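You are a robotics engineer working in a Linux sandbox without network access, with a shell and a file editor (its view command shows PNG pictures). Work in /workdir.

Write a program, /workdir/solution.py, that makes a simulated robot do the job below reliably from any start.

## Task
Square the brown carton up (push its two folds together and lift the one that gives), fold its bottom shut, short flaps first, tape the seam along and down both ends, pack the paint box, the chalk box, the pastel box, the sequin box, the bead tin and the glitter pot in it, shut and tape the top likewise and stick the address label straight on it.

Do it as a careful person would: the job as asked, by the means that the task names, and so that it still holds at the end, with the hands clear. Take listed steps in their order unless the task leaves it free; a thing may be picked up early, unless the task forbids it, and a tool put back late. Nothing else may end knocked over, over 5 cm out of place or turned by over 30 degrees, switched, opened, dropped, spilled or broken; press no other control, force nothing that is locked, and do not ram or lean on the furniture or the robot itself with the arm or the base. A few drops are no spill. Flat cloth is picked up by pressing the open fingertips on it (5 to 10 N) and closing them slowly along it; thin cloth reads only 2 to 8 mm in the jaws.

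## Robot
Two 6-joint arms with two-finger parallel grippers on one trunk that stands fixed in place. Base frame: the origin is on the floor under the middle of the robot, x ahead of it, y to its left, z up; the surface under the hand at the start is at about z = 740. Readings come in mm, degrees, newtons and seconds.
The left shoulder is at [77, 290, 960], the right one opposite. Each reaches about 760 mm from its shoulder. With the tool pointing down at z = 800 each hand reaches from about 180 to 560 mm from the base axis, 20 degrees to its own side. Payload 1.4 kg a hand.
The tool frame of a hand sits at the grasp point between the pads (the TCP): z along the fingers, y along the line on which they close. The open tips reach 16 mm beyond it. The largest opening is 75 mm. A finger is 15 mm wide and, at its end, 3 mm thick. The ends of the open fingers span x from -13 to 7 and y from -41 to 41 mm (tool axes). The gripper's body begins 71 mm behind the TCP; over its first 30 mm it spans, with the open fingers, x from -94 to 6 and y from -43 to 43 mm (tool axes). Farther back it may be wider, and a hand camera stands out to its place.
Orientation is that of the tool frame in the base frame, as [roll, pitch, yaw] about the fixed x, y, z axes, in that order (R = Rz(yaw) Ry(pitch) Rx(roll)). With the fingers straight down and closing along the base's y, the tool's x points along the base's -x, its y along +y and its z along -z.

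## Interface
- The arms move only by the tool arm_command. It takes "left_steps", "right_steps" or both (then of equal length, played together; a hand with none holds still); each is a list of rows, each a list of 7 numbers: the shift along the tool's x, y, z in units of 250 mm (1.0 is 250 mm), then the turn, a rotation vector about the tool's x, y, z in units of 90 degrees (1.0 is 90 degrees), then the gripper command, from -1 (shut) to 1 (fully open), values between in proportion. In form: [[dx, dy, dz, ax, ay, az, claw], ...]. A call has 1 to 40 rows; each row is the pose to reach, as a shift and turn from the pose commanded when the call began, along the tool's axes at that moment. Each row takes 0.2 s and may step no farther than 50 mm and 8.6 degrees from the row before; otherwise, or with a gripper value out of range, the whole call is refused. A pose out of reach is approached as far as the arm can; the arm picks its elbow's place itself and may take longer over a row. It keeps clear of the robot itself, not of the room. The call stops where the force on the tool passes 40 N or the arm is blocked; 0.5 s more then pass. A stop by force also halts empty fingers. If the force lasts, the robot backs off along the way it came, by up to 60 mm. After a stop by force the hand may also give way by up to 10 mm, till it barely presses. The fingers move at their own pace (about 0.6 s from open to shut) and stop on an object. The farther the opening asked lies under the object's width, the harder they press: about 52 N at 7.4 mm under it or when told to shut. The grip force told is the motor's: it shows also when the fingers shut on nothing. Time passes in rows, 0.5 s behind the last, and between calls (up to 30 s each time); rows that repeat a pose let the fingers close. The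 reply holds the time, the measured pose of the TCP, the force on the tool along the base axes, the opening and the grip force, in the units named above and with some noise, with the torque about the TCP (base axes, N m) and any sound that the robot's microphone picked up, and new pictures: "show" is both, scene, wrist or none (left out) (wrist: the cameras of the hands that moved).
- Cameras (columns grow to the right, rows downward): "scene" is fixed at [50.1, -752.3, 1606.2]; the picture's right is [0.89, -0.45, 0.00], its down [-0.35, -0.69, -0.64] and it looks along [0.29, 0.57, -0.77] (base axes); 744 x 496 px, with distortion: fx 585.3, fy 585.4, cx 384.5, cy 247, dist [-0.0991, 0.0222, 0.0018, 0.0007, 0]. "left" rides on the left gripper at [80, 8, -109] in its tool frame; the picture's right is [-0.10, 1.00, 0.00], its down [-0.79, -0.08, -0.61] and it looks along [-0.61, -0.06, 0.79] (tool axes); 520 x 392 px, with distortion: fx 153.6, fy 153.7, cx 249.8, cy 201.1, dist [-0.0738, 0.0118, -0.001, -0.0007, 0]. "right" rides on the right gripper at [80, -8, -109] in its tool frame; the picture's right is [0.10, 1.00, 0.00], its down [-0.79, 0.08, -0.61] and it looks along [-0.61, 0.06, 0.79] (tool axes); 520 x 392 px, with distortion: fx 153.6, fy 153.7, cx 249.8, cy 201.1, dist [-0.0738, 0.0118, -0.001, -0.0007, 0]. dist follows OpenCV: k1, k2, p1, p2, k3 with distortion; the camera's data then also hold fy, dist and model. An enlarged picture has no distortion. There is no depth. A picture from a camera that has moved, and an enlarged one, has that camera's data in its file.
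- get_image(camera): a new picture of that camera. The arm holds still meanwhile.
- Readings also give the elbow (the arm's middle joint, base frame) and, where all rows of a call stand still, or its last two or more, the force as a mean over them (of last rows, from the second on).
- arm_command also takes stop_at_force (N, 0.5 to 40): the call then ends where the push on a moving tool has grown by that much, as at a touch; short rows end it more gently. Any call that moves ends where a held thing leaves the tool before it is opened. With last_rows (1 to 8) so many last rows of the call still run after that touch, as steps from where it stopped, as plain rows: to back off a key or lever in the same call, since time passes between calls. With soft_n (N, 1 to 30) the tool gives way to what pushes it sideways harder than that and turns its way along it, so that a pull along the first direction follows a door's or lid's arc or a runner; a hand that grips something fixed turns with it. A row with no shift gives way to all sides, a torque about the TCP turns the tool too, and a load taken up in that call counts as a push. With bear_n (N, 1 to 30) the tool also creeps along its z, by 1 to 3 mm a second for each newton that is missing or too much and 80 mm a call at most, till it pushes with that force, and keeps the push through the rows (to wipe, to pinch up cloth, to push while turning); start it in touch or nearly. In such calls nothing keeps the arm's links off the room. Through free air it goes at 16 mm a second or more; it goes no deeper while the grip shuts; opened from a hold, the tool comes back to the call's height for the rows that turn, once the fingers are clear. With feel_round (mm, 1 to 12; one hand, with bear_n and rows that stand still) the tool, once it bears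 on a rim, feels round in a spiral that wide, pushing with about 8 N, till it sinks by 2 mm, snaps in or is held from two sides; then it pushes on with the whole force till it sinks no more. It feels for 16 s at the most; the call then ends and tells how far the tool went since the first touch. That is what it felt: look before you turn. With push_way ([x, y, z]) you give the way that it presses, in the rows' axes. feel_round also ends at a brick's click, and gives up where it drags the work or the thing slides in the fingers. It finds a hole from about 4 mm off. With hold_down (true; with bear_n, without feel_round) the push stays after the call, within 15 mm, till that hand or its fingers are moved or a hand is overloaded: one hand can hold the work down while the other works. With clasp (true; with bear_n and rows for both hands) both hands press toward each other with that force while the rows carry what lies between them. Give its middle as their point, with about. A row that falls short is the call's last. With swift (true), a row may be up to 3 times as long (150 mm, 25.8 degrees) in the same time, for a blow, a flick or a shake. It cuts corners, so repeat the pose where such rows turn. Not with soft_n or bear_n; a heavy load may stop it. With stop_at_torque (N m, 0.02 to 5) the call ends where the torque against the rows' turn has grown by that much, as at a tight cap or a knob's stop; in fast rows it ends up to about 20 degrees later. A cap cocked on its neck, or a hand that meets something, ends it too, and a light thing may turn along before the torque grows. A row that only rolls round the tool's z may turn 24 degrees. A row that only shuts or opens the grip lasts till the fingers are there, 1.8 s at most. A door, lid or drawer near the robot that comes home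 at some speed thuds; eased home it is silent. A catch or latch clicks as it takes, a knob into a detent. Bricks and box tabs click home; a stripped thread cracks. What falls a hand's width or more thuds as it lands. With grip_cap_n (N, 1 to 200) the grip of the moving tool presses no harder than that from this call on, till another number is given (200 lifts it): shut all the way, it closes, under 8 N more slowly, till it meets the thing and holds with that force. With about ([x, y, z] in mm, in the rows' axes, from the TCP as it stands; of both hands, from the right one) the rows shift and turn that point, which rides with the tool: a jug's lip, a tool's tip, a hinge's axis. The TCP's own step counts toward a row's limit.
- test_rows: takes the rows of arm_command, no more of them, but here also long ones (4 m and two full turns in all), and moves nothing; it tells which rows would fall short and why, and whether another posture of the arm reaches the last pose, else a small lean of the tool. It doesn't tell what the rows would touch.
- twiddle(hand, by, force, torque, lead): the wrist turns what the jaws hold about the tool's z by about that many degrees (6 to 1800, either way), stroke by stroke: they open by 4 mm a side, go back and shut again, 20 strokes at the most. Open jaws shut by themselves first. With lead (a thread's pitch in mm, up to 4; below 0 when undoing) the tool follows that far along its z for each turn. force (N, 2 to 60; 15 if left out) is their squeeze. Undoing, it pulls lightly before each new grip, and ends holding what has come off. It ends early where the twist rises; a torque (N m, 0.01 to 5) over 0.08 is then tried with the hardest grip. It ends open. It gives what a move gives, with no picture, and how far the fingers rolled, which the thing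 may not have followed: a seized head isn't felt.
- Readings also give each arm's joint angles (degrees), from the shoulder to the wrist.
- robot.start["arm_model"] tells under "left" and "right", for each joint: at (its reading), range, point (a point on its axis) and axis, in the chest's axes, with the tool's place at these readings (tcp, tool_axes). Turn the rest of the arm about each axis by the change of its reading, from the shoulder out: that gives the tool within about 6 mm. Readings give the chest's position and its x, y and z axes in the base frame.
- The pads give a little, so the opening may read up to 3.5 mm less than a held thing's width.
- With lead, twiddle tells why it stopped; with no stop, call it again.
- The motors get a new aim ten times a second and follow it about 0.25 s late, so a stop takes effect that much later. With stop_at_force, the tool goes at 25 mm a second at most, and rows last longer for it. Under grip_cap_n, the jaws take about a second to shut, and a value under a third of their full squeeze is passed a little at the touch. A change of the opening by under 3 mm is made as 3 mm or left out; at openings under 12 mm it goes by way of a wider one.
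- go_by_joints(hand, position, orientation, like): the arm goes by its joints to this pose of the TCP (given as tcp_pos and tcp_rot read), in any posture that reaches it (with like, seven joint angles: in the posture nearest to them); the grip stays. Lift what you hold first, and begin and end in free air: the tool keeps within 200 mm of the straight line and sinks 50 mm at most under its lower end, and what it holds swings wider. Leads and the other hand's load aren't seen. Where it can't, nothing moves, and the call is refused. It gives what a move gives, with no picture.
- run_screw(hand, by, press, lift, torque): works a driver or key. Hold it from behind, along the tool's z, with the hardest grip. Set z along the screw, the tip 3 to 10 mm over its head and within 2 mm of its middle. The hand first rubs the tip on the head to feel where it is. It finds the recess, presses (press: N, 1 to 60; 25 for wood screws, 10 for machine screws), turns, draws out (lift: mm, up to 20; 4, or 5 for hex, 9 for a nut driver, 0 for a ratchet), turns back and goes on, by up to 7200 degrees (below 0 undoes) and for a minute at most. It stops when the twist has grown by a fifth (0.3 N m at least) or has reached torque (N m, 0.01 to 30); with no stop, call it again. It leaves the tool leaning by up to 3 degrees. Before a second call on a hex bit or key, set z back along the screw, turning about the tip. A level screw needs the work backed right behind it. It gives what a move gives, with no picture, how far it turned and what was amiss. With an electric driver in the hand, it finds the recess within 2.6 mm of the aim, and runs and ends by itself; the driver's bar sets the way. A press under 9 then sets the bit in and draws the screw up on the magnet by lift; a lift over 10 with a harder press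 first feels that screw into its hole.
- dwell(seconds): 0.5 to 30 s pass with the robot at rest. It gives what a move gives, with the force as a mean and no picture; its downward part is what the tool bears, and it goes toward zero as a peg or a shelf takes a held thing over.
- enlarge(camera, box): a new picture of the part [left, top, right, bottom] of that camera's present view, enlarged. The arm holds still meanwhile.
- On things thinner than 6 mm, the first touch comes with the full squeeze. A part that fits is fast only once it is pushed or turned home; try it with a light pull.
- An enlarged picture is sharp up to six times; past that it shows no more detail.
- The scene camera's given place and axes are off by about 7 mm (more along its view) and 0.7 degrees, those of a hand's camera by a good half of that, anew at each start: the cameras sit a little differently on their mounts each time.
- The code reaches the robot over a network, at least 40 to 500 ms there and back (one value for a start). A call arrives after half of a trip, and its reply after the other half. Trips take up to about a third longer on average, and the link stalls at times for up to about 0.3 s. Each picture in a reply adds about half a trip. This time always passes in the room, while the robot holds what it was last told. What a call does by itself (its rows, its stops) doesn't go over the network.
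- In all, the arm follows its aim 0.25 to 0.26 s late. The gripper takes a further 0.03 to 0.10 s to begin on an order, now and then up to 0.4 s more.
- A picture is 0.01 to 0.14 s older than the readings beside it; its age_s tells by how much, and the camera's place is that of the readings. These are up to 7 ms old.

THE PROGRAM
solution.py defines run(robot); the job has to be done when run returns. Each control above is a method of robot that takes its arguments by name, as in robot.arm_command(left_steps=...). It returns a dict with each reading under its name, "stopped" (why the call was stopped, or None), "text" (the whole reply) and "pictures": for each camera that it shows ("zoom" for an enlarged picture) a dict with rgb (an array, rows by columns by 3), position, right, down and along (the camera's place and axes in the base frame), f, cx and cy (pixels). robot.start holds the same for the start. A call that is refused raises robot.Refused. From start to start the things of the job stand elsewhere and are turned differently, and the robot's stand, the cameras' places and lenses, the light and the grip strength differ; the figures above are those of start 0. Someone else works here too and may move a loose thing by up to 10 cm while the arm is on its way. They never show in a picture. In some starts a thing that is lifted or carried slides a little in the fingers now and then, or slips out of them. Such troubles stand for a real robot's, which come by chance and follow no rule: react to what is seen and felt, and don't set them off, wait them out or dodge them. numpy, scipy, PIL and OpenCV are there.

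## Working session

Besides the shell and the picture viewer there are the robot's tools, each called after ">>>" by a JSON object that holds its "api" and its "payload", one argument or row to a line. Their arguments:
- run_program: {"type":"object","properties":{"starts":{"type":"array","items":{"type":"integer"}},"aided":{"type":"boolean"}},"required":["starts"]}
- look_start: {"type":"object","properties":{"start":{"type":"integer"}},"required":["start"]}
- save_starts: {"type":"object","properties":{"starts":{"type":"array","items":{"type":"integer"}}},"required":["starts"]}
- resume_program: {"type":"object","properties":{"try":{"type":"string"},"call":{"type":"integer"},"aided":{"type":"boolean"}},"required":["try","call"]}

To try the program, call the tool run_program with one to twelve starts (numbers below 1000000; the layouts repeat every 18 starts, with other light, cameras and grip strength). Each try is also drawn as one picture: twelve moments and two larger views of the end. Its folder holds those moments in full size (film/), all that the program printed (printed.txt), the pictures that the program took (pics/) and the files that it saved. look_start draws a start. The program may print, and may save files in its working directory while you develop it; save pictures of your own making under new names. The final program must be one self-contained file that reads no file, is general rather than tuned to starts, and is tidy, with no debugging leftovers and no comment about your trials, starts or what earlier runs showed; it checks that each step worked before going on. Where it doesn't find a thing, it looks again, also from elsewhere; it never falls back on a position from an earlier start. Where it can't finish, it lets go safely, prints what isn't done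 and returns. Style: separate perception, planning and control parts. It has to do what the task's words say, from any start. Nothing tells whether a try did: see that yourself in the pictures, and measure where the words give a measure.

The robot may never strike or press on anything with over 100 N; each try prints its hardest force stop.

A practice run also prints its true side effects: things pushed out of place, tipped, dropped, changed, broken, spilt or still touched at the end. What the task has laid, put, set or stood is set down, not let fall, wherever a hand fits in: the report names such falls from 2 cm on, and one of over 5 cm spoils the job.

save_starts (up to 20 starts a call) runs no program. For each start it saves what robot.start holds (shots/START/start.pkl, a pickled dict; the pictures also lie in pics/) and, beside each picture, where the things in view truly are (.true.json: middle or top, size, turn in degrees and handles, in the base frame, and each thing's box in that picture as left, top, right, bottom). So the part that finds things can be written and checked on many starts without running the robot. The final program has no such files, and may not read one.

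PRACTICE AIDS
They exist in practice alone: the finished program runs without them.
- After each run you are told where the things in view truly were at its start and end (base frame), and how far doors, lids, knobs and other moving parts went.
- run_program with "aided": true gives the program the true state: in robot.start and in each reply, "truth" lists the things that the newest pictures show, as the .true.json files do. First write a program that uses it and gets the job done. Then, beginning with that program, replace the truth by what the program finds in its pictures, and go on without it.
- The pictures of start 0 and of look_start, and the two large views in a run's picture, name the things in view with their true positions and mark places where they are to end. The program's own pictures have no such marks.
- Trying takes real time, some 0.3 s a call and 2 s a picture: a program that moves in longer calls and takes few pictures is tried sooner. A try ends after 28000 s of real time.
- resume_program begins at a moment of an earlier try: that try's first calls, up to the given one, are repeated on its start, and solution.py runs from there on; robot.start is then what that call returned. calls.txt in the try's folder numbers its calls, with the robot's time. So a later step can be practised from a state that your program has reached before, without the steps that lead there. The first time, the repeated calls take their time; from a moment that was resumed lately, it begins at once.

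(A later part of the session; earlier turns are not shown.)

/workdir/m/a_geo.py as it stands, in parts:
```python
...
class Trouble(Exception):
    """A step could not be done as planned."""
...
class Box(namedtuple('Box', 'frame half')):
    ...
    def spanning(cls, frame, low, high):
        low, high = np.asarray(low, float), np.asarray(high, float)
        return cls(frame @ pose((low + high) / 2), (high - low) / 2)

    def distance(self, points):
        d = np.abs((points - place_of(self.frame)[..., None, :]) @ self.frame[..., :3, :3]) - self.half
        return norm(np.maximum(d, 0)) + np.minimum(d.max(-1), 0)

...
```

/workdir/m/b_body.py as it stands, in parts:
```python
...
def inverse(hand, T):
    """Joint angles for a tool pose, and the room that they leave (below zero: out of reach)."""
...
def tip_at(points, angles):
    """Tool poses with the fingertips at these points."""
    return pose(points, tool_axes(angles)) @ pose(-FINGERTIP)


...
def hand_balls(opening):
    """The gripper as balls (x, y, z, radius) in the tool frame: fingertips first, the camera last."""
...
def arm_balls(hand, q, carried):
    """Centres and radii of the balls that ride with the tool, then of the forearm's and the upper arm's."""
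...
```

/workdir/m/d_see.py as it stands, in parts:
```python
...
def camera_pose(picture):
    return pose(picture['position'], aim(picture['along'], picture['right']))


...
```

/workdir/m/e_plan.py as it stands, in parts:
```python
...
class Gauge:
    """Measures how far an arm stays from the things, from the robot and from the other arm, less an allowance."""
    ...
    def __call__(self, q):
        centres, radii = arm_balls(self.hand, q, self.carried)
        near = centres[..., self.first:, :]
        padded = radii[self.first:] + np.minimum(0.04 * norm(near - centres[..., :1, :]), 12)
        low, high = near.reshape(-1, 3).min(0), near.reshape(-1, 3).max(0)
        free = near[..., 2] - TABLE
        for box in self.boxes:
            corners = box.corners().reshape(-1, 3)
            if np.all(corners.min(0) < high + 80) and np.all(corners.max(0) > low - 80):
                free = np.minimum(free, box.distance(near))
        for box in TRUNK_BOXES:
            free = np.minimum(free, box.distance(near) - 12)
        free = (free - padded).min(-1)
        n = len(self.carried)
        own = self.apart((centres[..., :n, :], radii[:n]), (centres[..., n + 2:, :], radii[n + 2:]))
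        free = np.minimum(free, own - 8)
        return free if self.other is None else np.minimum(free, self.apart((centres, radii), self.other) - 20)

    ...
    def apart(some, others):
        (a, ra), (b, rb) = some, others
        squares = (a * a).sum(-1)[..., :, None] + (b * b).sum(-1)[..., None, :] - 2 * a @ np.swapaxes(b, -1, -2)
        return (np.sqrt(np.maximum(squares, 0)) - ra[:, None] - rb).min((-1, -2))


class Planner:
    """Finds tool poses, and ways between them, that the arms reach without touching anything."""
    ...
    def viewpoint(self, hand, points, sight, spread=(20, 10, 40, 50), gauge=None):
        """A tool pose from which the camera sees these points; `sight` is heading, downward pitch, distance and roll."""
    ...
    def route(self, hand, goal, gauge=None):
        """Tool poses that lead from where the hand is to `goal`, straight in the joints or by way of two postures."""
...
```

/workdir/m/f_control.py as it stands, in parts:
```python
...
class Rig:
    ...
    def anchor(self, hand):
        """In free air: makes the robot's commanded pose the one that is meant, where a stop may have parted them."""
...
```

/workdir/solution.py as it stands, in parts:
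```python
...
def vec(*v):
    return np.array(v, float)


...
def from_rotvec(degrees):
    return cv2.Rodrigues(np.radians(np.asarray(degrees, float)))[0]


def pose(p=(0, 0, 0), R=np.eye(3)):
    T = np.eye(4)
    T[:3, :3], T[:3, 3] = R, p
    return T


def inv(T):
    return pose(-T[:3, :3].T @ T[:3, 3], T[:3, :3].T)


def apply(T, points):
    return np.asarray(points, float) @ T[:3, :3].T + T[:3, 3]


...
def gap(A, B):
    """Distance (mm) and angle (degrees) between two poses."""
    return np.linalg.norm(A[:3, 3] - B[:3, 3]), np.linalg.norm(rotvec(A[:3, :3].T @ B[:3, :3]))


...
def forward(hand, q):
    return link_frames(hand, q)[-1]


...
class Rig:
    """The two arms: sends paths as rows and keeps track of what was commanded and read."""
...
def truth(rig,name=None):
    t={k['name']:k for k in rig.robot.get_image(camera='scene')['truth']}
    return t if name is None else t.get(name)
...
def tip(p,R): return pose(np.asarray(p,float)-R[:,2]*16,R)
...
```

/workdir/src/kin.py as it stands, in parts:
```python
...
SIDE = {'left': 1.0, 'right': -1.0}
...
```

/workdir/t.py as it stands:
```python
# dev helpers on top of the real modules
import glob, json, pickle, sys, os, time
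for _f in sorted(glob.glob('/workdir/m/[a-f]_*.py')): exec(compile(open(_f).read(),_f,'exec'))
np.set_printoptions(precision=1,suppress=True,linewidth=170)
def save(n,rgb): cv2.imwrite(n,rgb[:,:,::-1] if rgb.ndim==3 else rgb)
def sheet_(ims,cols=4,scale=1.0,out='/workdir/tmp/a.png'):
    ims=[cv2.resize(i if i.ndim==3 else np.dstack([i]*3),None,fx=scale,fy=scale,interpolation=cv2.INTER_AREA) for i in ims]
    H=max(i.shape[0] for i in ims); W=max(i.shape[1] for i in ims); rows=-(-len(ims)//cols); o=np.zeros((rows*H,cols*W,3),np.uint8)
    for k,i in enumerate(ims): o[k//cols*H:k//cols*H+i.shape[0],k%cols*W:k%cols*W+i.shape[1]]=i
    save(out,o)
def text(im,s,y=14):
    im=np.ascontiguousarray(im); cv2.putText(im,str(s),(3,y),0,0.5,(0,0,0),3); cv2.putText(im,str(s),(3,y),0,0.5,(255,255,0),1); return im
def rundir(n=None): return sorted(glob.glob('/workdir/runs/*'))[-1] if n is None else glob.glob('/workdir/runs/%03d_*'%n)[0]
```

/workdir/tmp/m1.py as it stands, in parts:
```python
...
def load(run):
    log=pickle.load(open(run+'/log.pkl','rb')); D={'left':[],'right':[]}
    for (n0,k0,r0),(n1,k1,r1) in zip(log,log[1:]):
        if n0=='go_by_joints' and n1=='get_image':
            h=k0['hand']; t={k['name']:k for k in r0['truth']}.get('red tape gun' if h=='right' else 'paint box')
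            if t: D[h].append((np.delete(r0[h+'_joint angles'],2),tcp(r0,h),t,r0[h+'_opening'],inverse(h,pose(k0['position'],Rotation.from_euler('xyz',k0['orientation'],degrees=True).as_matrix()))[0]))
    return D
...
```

```bash
cd /workdir && cat > dev.py <<'E'


# ---------------------------------------------------------------- development only
import pickle, io, traceback, base64, zlib, time, os
np.set_printoptions(precision=1, suppress=True, linewidth=170)
_logf = open('dev.txt', 'w')
def say(*a): print(*a, file=_logf, flush=True)
RESUME = None; UNTIL = None; VERBOSE = False; KEEP = True
class _P(pickle.Pickler):
    def persistent_id(self, o):
        if isinstance(o, Rec): return '#robot'
        if isinstance(o, type) and globals().get(o.__name__) is o and o.__module__ == Trouble.__module__: return o.__name__
def dumps(o):
    b = io.BytesIO(); _P(b).dump(o); return b.getvalue()
def loads(b, robot=None):
    u = pickle.Unpickler(io.BytesIO(b))
    class U(pickle.Unpickler):
        def persistent_load(self, n): return robot if n == '#robot' else globals()[n]
    return U(io.BytesIO(b)).load()
class Rec:
    def __init__(self, robot):
        self.robot, self.start, self.Refused = robot, robot.start, robot.Refused
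        self.n = RESUME[0] if RESUME else 0; self.truth = {}; self.fresh = {}; self.log = []; self.states = {}; self.t = 0; self.views = 0; self.tag = ''
        self.note(robot.start)
    def note(self, r):
        self.t = r.get('t', self.t)
        if r.get('pictures'):
            self.fresh = {k['name']: k for k in r.get('truth') or []}; self.truth.update(self.fresh)
    def __getattr__(self, name):
        f = getattr(self.robot, name)
        def g(**kw):
            try: r = f(**kw)
            except self.Refused as e: say('  REFUSED', name, e); raise
            self.n += 1; self.note(r)
            if name not in ('enlarge', 'get_image'):
                extra = [l for l in r['text'].split('\n') if not l.startswith(('stops so far', 't:', 'left_', 'right_', 'chest', 'left joints', 'right joints', 'heard', 'truth'))]
                if extra: say('  !', self.n, name, ' | '.join(extra)[:260])
            self.log.append((self.n, name, kw, {k: v for k, v in r.items() if k not in ('pictures', 'truth')}))
            return r
        return g
_look, _move = Rig.look, Rig.move
def look(self, hand, points):
    v = _look(self, hand, points); R = self.robot; R.views += 1
    if KEEP: open('v%03d.pkl' % R.n, 'wb').write(dumps(dict(view=v, truth=R.fresh, tag=R.tag, calibration=self.calibration.values, t=R.t)))
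    return v
def move(self, paths, **kw):
    s = _move(self, paths, **kw)
    if VERBOSE:
        for h in paths:
            a = self.arms[h]
            say('  mv', self.robot.n, h[0], a.tip.round(), 'err', (a.tip - apply(a.goal, FINGERTIP)).round(), '%.0fd' % gap(a.tool, a.goal)[1], 'F', a.force.round(), 'w', a.wrench[:3].round(), 'o', a.opening)
    return s
Rig.look, Rig.move = look, move
def checkpoint(job, name, index):
    R = job.rig.robot; R.states[name] = (R.n, dumps((job, index, R.truth))); pickle.dump(R.states, open('states.pkl', 'wb'))
def run(robot):
    robot = Rec(robot); first = 0; t0 = time.time()
    if RESUME: job, first, robot.truth = loads(zlib.decompress(base64.b64decode(RESUME[1])), robot)
    else: job = Job(robot)
    try:
        steps = job.steps()
        for k in range(first, len(steps)):
            checkpoint(job, str(k), k); robot.tag = str(k)
            if UNTIL is not None and k >= UNTIL: break
            say('== %d %s  call %d t %.0f real %.0f' % (k, steps[k][0], robot.n, robot.t, time.time() - t0))
            steps[k][1]()
        else: checkpoint(job, str(len(steps)), len(steps))
        if 'experiment' in globals(): experiment(job); checkpoint(job, 'x', k)
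    except Exception: say(traceback.format_exc()); print('EXC', traceback.format_exc()[-300:]); checkpoint(job, 'e', k)
    finally:
        say('== end call %d t %.0f real %.0f views %d' % (robot.n, robot.t, time.time() - t0, robot.views)); pickle.dump(robot.log, open('log.pkl', 'wb'))
E
cat > mk <<'E'
#!/bin/bash
# ./mk [extra.py ...]   env: R=run:state  U=until  VB=1
cd /workdir; cat m/*.py dev.py "$@" > solution.py
[ -n "$U" ] && echo "UNTIL = $U" >> solution.py
[ -n "$VB" ] && echo "VERBOSE = True" >> solution.py
[ -n "$R" ] && python3 - "$R" <<'P'
import sys,pickle,zlib,base64,glob
t,k=sys.argv[1].split(':'); d=glob.glob(f'/workdir/runs/{int(t):03d}_*')[0]
n,b=pickle.load(open(d+'/states.pkl','rb'))[k]
open('/workdir/solution.py','a').write('\nRESUME=(%d,%r)\n'%(n,base64.b64encode(zlib.compress(b)).decode()))
print('resume',d.split('/')[-1],n)
P
python3 -m py_compile solution.py; [ -n "$D" ] && { python3 dry2.py $D 2>&1 | cut -c1-200 | tail -${N:-12}; }; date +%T
E
chmod +x mk
cat > dry2.py <<'E'
import sys, os, pickle, numpy as np, json
os.makedirs('/workdir/tmp/dry',exist_ok=True); src=open('/workdir/solution.py').read(); os.chdir('/workdir/tmp/dry'); os.system('rm -f v*.pkl')
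G={'__name__':'solution'}; exec(compile(src,'solution.py','exec'),G); globals().update({k:G[k] for k in 'pose inverse Rotation from_rotvec inv gap camera_pose'.split()})
class Fake:
    class Refused(Exception): pass
    def __init__(s,n):
        s.start=pickle.load(open(f'/workdir/shots/{n}/start.pkl','rb')); s.T={}; s.o={'left':75,'right':75}; s.m={}
        for h in s.o: s.T[h]=pose(s.start[h+'_tcp_pos'],Rotation.from_euler('xyz',s.start[h+'_tcp_rot'],degrees=True).as_matrix()); s.m[h]=inv(s.T[h])@camera_pose(s.start['pictures'][h])
        s.truth=json.load(open(f'/workdir/shots/{n}/pics/000_scene.true.json'))['things']
        if G['RESUME']:
            job,_,t=G['loads'](G['zlib'].decompress(G['base64'].b64decode(G['RESUME'][1]))); s.truth=list(t.values())
            for h,a in job.rig.arms.items(): s.T[h]=a.sent; s.o[h]=a.opening
    def r(s):
        d=dict(stopped=None,text='t: 0',t=0)
        for h,T in s.T.items():
            d.update({h+'_tcp_pos':T[:3,3],h+'_tcp_rot':Rotation.from_matrix(T[:3,:3]).as_euler('xyz',degrees=True),h+'_wrist_force':[0,0,0],h+'_opening':s.o[h],h+'_grasp_force':0,h+'_ft_torque':[0,0,0]})
        return d
    def arm_command(s,**k):
        for h in s.T:
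            if h+'_steps' in k:
                w=np.array(k[h+'_steps']); P=pose(w[:,:3]*250,from_rotvec(w[:,3:6]*90)); d,a=gap(np.concatenate([pose()[None],P[:-1]]),P)
                if d.max()>50 or a.max()>8.6 or len(w)>40: print('ROW TOO LONG',d.max(),a.max(),len(w))
                s.T[h]=s.T[h]@P[-1]; s.o[h]=37.5*(w[-1,6]+1)
        return s.r()
    def go_by_joints(s,hand,position,orientation,**k):
        s.T[hand]=pose(position,Rotation.from_euler('xyz',orientation,degrees=True).as_matrix()); return s.r()
    def enlarge(s,camera,box=None):
        p=dict(s.start['pictures'][camera])
        if camera!='scene':
            C=s.T[camera]@s.m[camera]; p.update(position=C[:3,3],right=C[:3,0],down=C[:3,1],along=C[:3,2])
        return dict(pictures={'zoom':p,camera:p},truth=s.truth,text='')
    get_image=enlarge
    def __getattr__(s,n): return lambda **k:s.r()
G['run'](Fake(int(sys.argv[1])))
os.system('cat dev.txt')
E
cat > m/g_job.py <<'E'
# ======================================================================================================= the job
def block(low, high):
    return Box.spanning(pose(), low, high)


class Hands:
    """Free-air moves and looks: planning and control put together."""

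    def __init__(self, robot):
        self.rig = Rig(robot)
        self.arms = self.rig.arms
        self.planner = Planner(self.arms)
        self.obstacles = self.planner.obstacles

    def go(self, hand, goal, gauge=None, opening=None):
        if self.arms[hand].adrift:
            self.rig.anchor(hand)
        stopped = self.rig.move({hand: self.planner.route(hand, goal, gauge)}, hold=1, opening=opening)
        if stopped:
            raise Trouble(f'the {hand} arm was stopped on its way: {stopped}')
        self.rig.anchor(hand)

    def view(self, hand, points, sight, **search_options):
        self.go(hand, self.planner.viewpoint(hand, points, sight, **search_options))
        return self.rig.look(hand, points)

    def park(self, hand):
        self.go(hand, forward(hand, vec(-5, -25, 75, 55, 90, 0)))


class Job(Hands):
    def steps(self):
        return []

E
cat > exp/s1.py <<'E'
def experiment(job):
    job.obstacles['unknown']=[block((140,-900,740),(1200,900,850)),block((490,-900,740),(1200,900,1030))]
    grid=lambda xs,ys,zs:np.array(list(itertools.product(xs,ys,zs)),float)
    sheet=np.vstack([grid((520,670),(-400,-100,200),(740,)),grid((660,810),(-400,-100,200),(1000,))])
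    job.park('left')
    job.view('right',sheet,(15,30,560,0))
    job.view('right',grid((150,370,600),(-400,-100,230),(740,)),(35,65,480,0))
    job.view('right',grid((160,450,780),(-650,-450,-230),(740,)),(-20,65,450,90))
    job.park('right')
    job.view('left',sheet,(-35,30,600,0))
    job.view('left',grid((170,450,760),(60,300,550),(740,)),(0,65,450,90))
    job.park('left')
E
cat >> t.py <<'E'
import io
def loads(b):
    class U(pickle.Unpickler):
        def persistent_load(self,n): return None if n=='#robot' else globals()[n]
    return U(io.BytesIO(b)).load()
def views(n): return [dict(loads(open(f,'rb').read()),file=f) for f in sorted(glob.glob(rundir(n)+'/v*.pkl'))]
def state(n,k): return loads(pickle.load(open(rundir(n)+'/states.pkl','rb'))[str(k)][1])
E
sed -i 's/\[a-f\]_/[a-z]_/' t.py
D=4 VB=1 ./mk exp/s1.py; ./py -c "
from t import *
print(forward('left',vec(-5,-25,75,55,90,0)))"
```

```text
solution.Trouble: no free way for the left arm

During handling of the above exception, another exception occurred:

Traceback (most recent call last):
  File "/workdir/dry2.py", line 34, in <module>
    G['run'](Fake(int(sys.argv[1])))
    ~~~~~~~~^^^^^^^^^^^^^^^^^^^^^^^^
  File "solution.py", line 775, in run
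    except Exception: say(traceback.format_exc()); print('EXC', traceback.format_exc()[-300:]); checkpoint(job, 'e', k)
                                                                                                                     ^
UnboundLocalError: cannot access local variable 'k' where it is not associated with a value
19:59:16
[[  -0.3   -0.1    1.   337.2]
 [  -0.     1.     0.1  324.3]
 [  -1.     0.    -0.3 1298. ]
 [   0.     0.     0.     1. ]]
```

```bash
cd /workdir && sed -i 's/robot = Rec(robot); first = 0;/robot = Rec(robot); first = k = 0;/' dev.py && ./py - <<'E'
from t import *
for p,a in (((270,370,1000),(15,80,0)),((300,330,1020),(5,70,0)),((310,120,975),(0,90,0))):
    T=tip_at(vec(*p),a); q,r=inverse('left',T); g=Gauge('left',hand_balls(75),[],None,False)
    c,rad=arm_balls('left',q,hand_balls(75)); n=len(hand_balls(75))
    print(q,r,g(q[None]),[ (b.distance(c)-rad).min() for b in TRUNK_BOXES],Gauge.apart((c[:n],rad[:n]),(c[n+2:],rad[n+2:])))
E
```

```text
[-18.3 -10.6 105.1  75.5  89.4  -3.2] 12.483879046526852 [1.6] [np.float64(22.0), np.float64(220.33092661173544)] 52.183174914006514
[ -7.3 -15.2 104.9  70.3  89.2  -2.2] 17.724551275733575 [0.7] [np.float64(22.0), np.float64(219.2339615652769)] 63.58414027909416
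[31.5 16.1 83.7 80.2 90.  31.5] 7.754503023267603 [-0.7] [np.float64(22.0), np.float64(228.04703209315147)] 61.51550277839627
```

```bash
cd /workdir && python3 - <<'E'
s=open('m/e_plan.py').read()
s=s.replace("""            free = np.minimum(free, box.distance(near) - 12)
""","""            free[..., :-UPPER_ARM_BALLS] = np.minimum(free[..., :-UPPER_ARM_BALLS], box.distance(near[..., :-UPPER_ARM_BALLS, :]) - 12)
""")
open('m/e_plan.py','w').write(s)
s=open('m/g_job.py').read()
s=s.replace("forward(hand, vec(-5, -25, 75, 55, 90, 0))","tip_at(vec(290, 380 * SIDE[hand], 1030), (15 * SIDE[hand], 70, 0))")
open('m/g_job.py','w').write(s)
E
time D=4 VB=1 ./mk exp/s1.py
```

```text
  mv 3 l [ 290.  380. 1030.] err [-0.  0.  0.] 0d F [0. 0. 0.] w [0. 0. 0.] o 74.9
  mv 6 r [ 339. -182. 1124.] err [-0.  0.  0.] 0d F [0. 0. 0.] w [0. 0. 0.] o 74.9
  mv 8 r [ 252. -160. 1034.] err [-0. -0.  0.] 0d F [0. 0. 0.] w [0. 0. 0.] o 74.9
  mv 10 r [ 330. -435. 1022.] err [-0.  0. -0.] 0d F [0. 0. 0.] w [0. 0. 0.] o 74.9
  mv 12 r [ 290. -380. 1030.] err [-0. -0.  0.] 0d F [0. 0. 0.] w [0. 0. 0.] o 74.9
  mv 13 l [ 346.  107. 1141.] err [-0.  0.  0.] 0d F [0. 0. 0.] w [0. 0. 0.] o 74.9
  mv 15 l [ 333.  320. 1026.] err [-0. -0. -0.] 0d F [0. 0. 0.] w [0. 0. 0.] o 74.9
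  mv 17 l [ 290.  380. 1030.] err [-0.  0.  0.] 0d F [0. 0. 0.] w [0. 0. 0.] o 74.9
== end call 17 t 0 real 1 views 5
19:59:36
real	0m2.089s
user	0m2.042s
sys	0m0.244s
```

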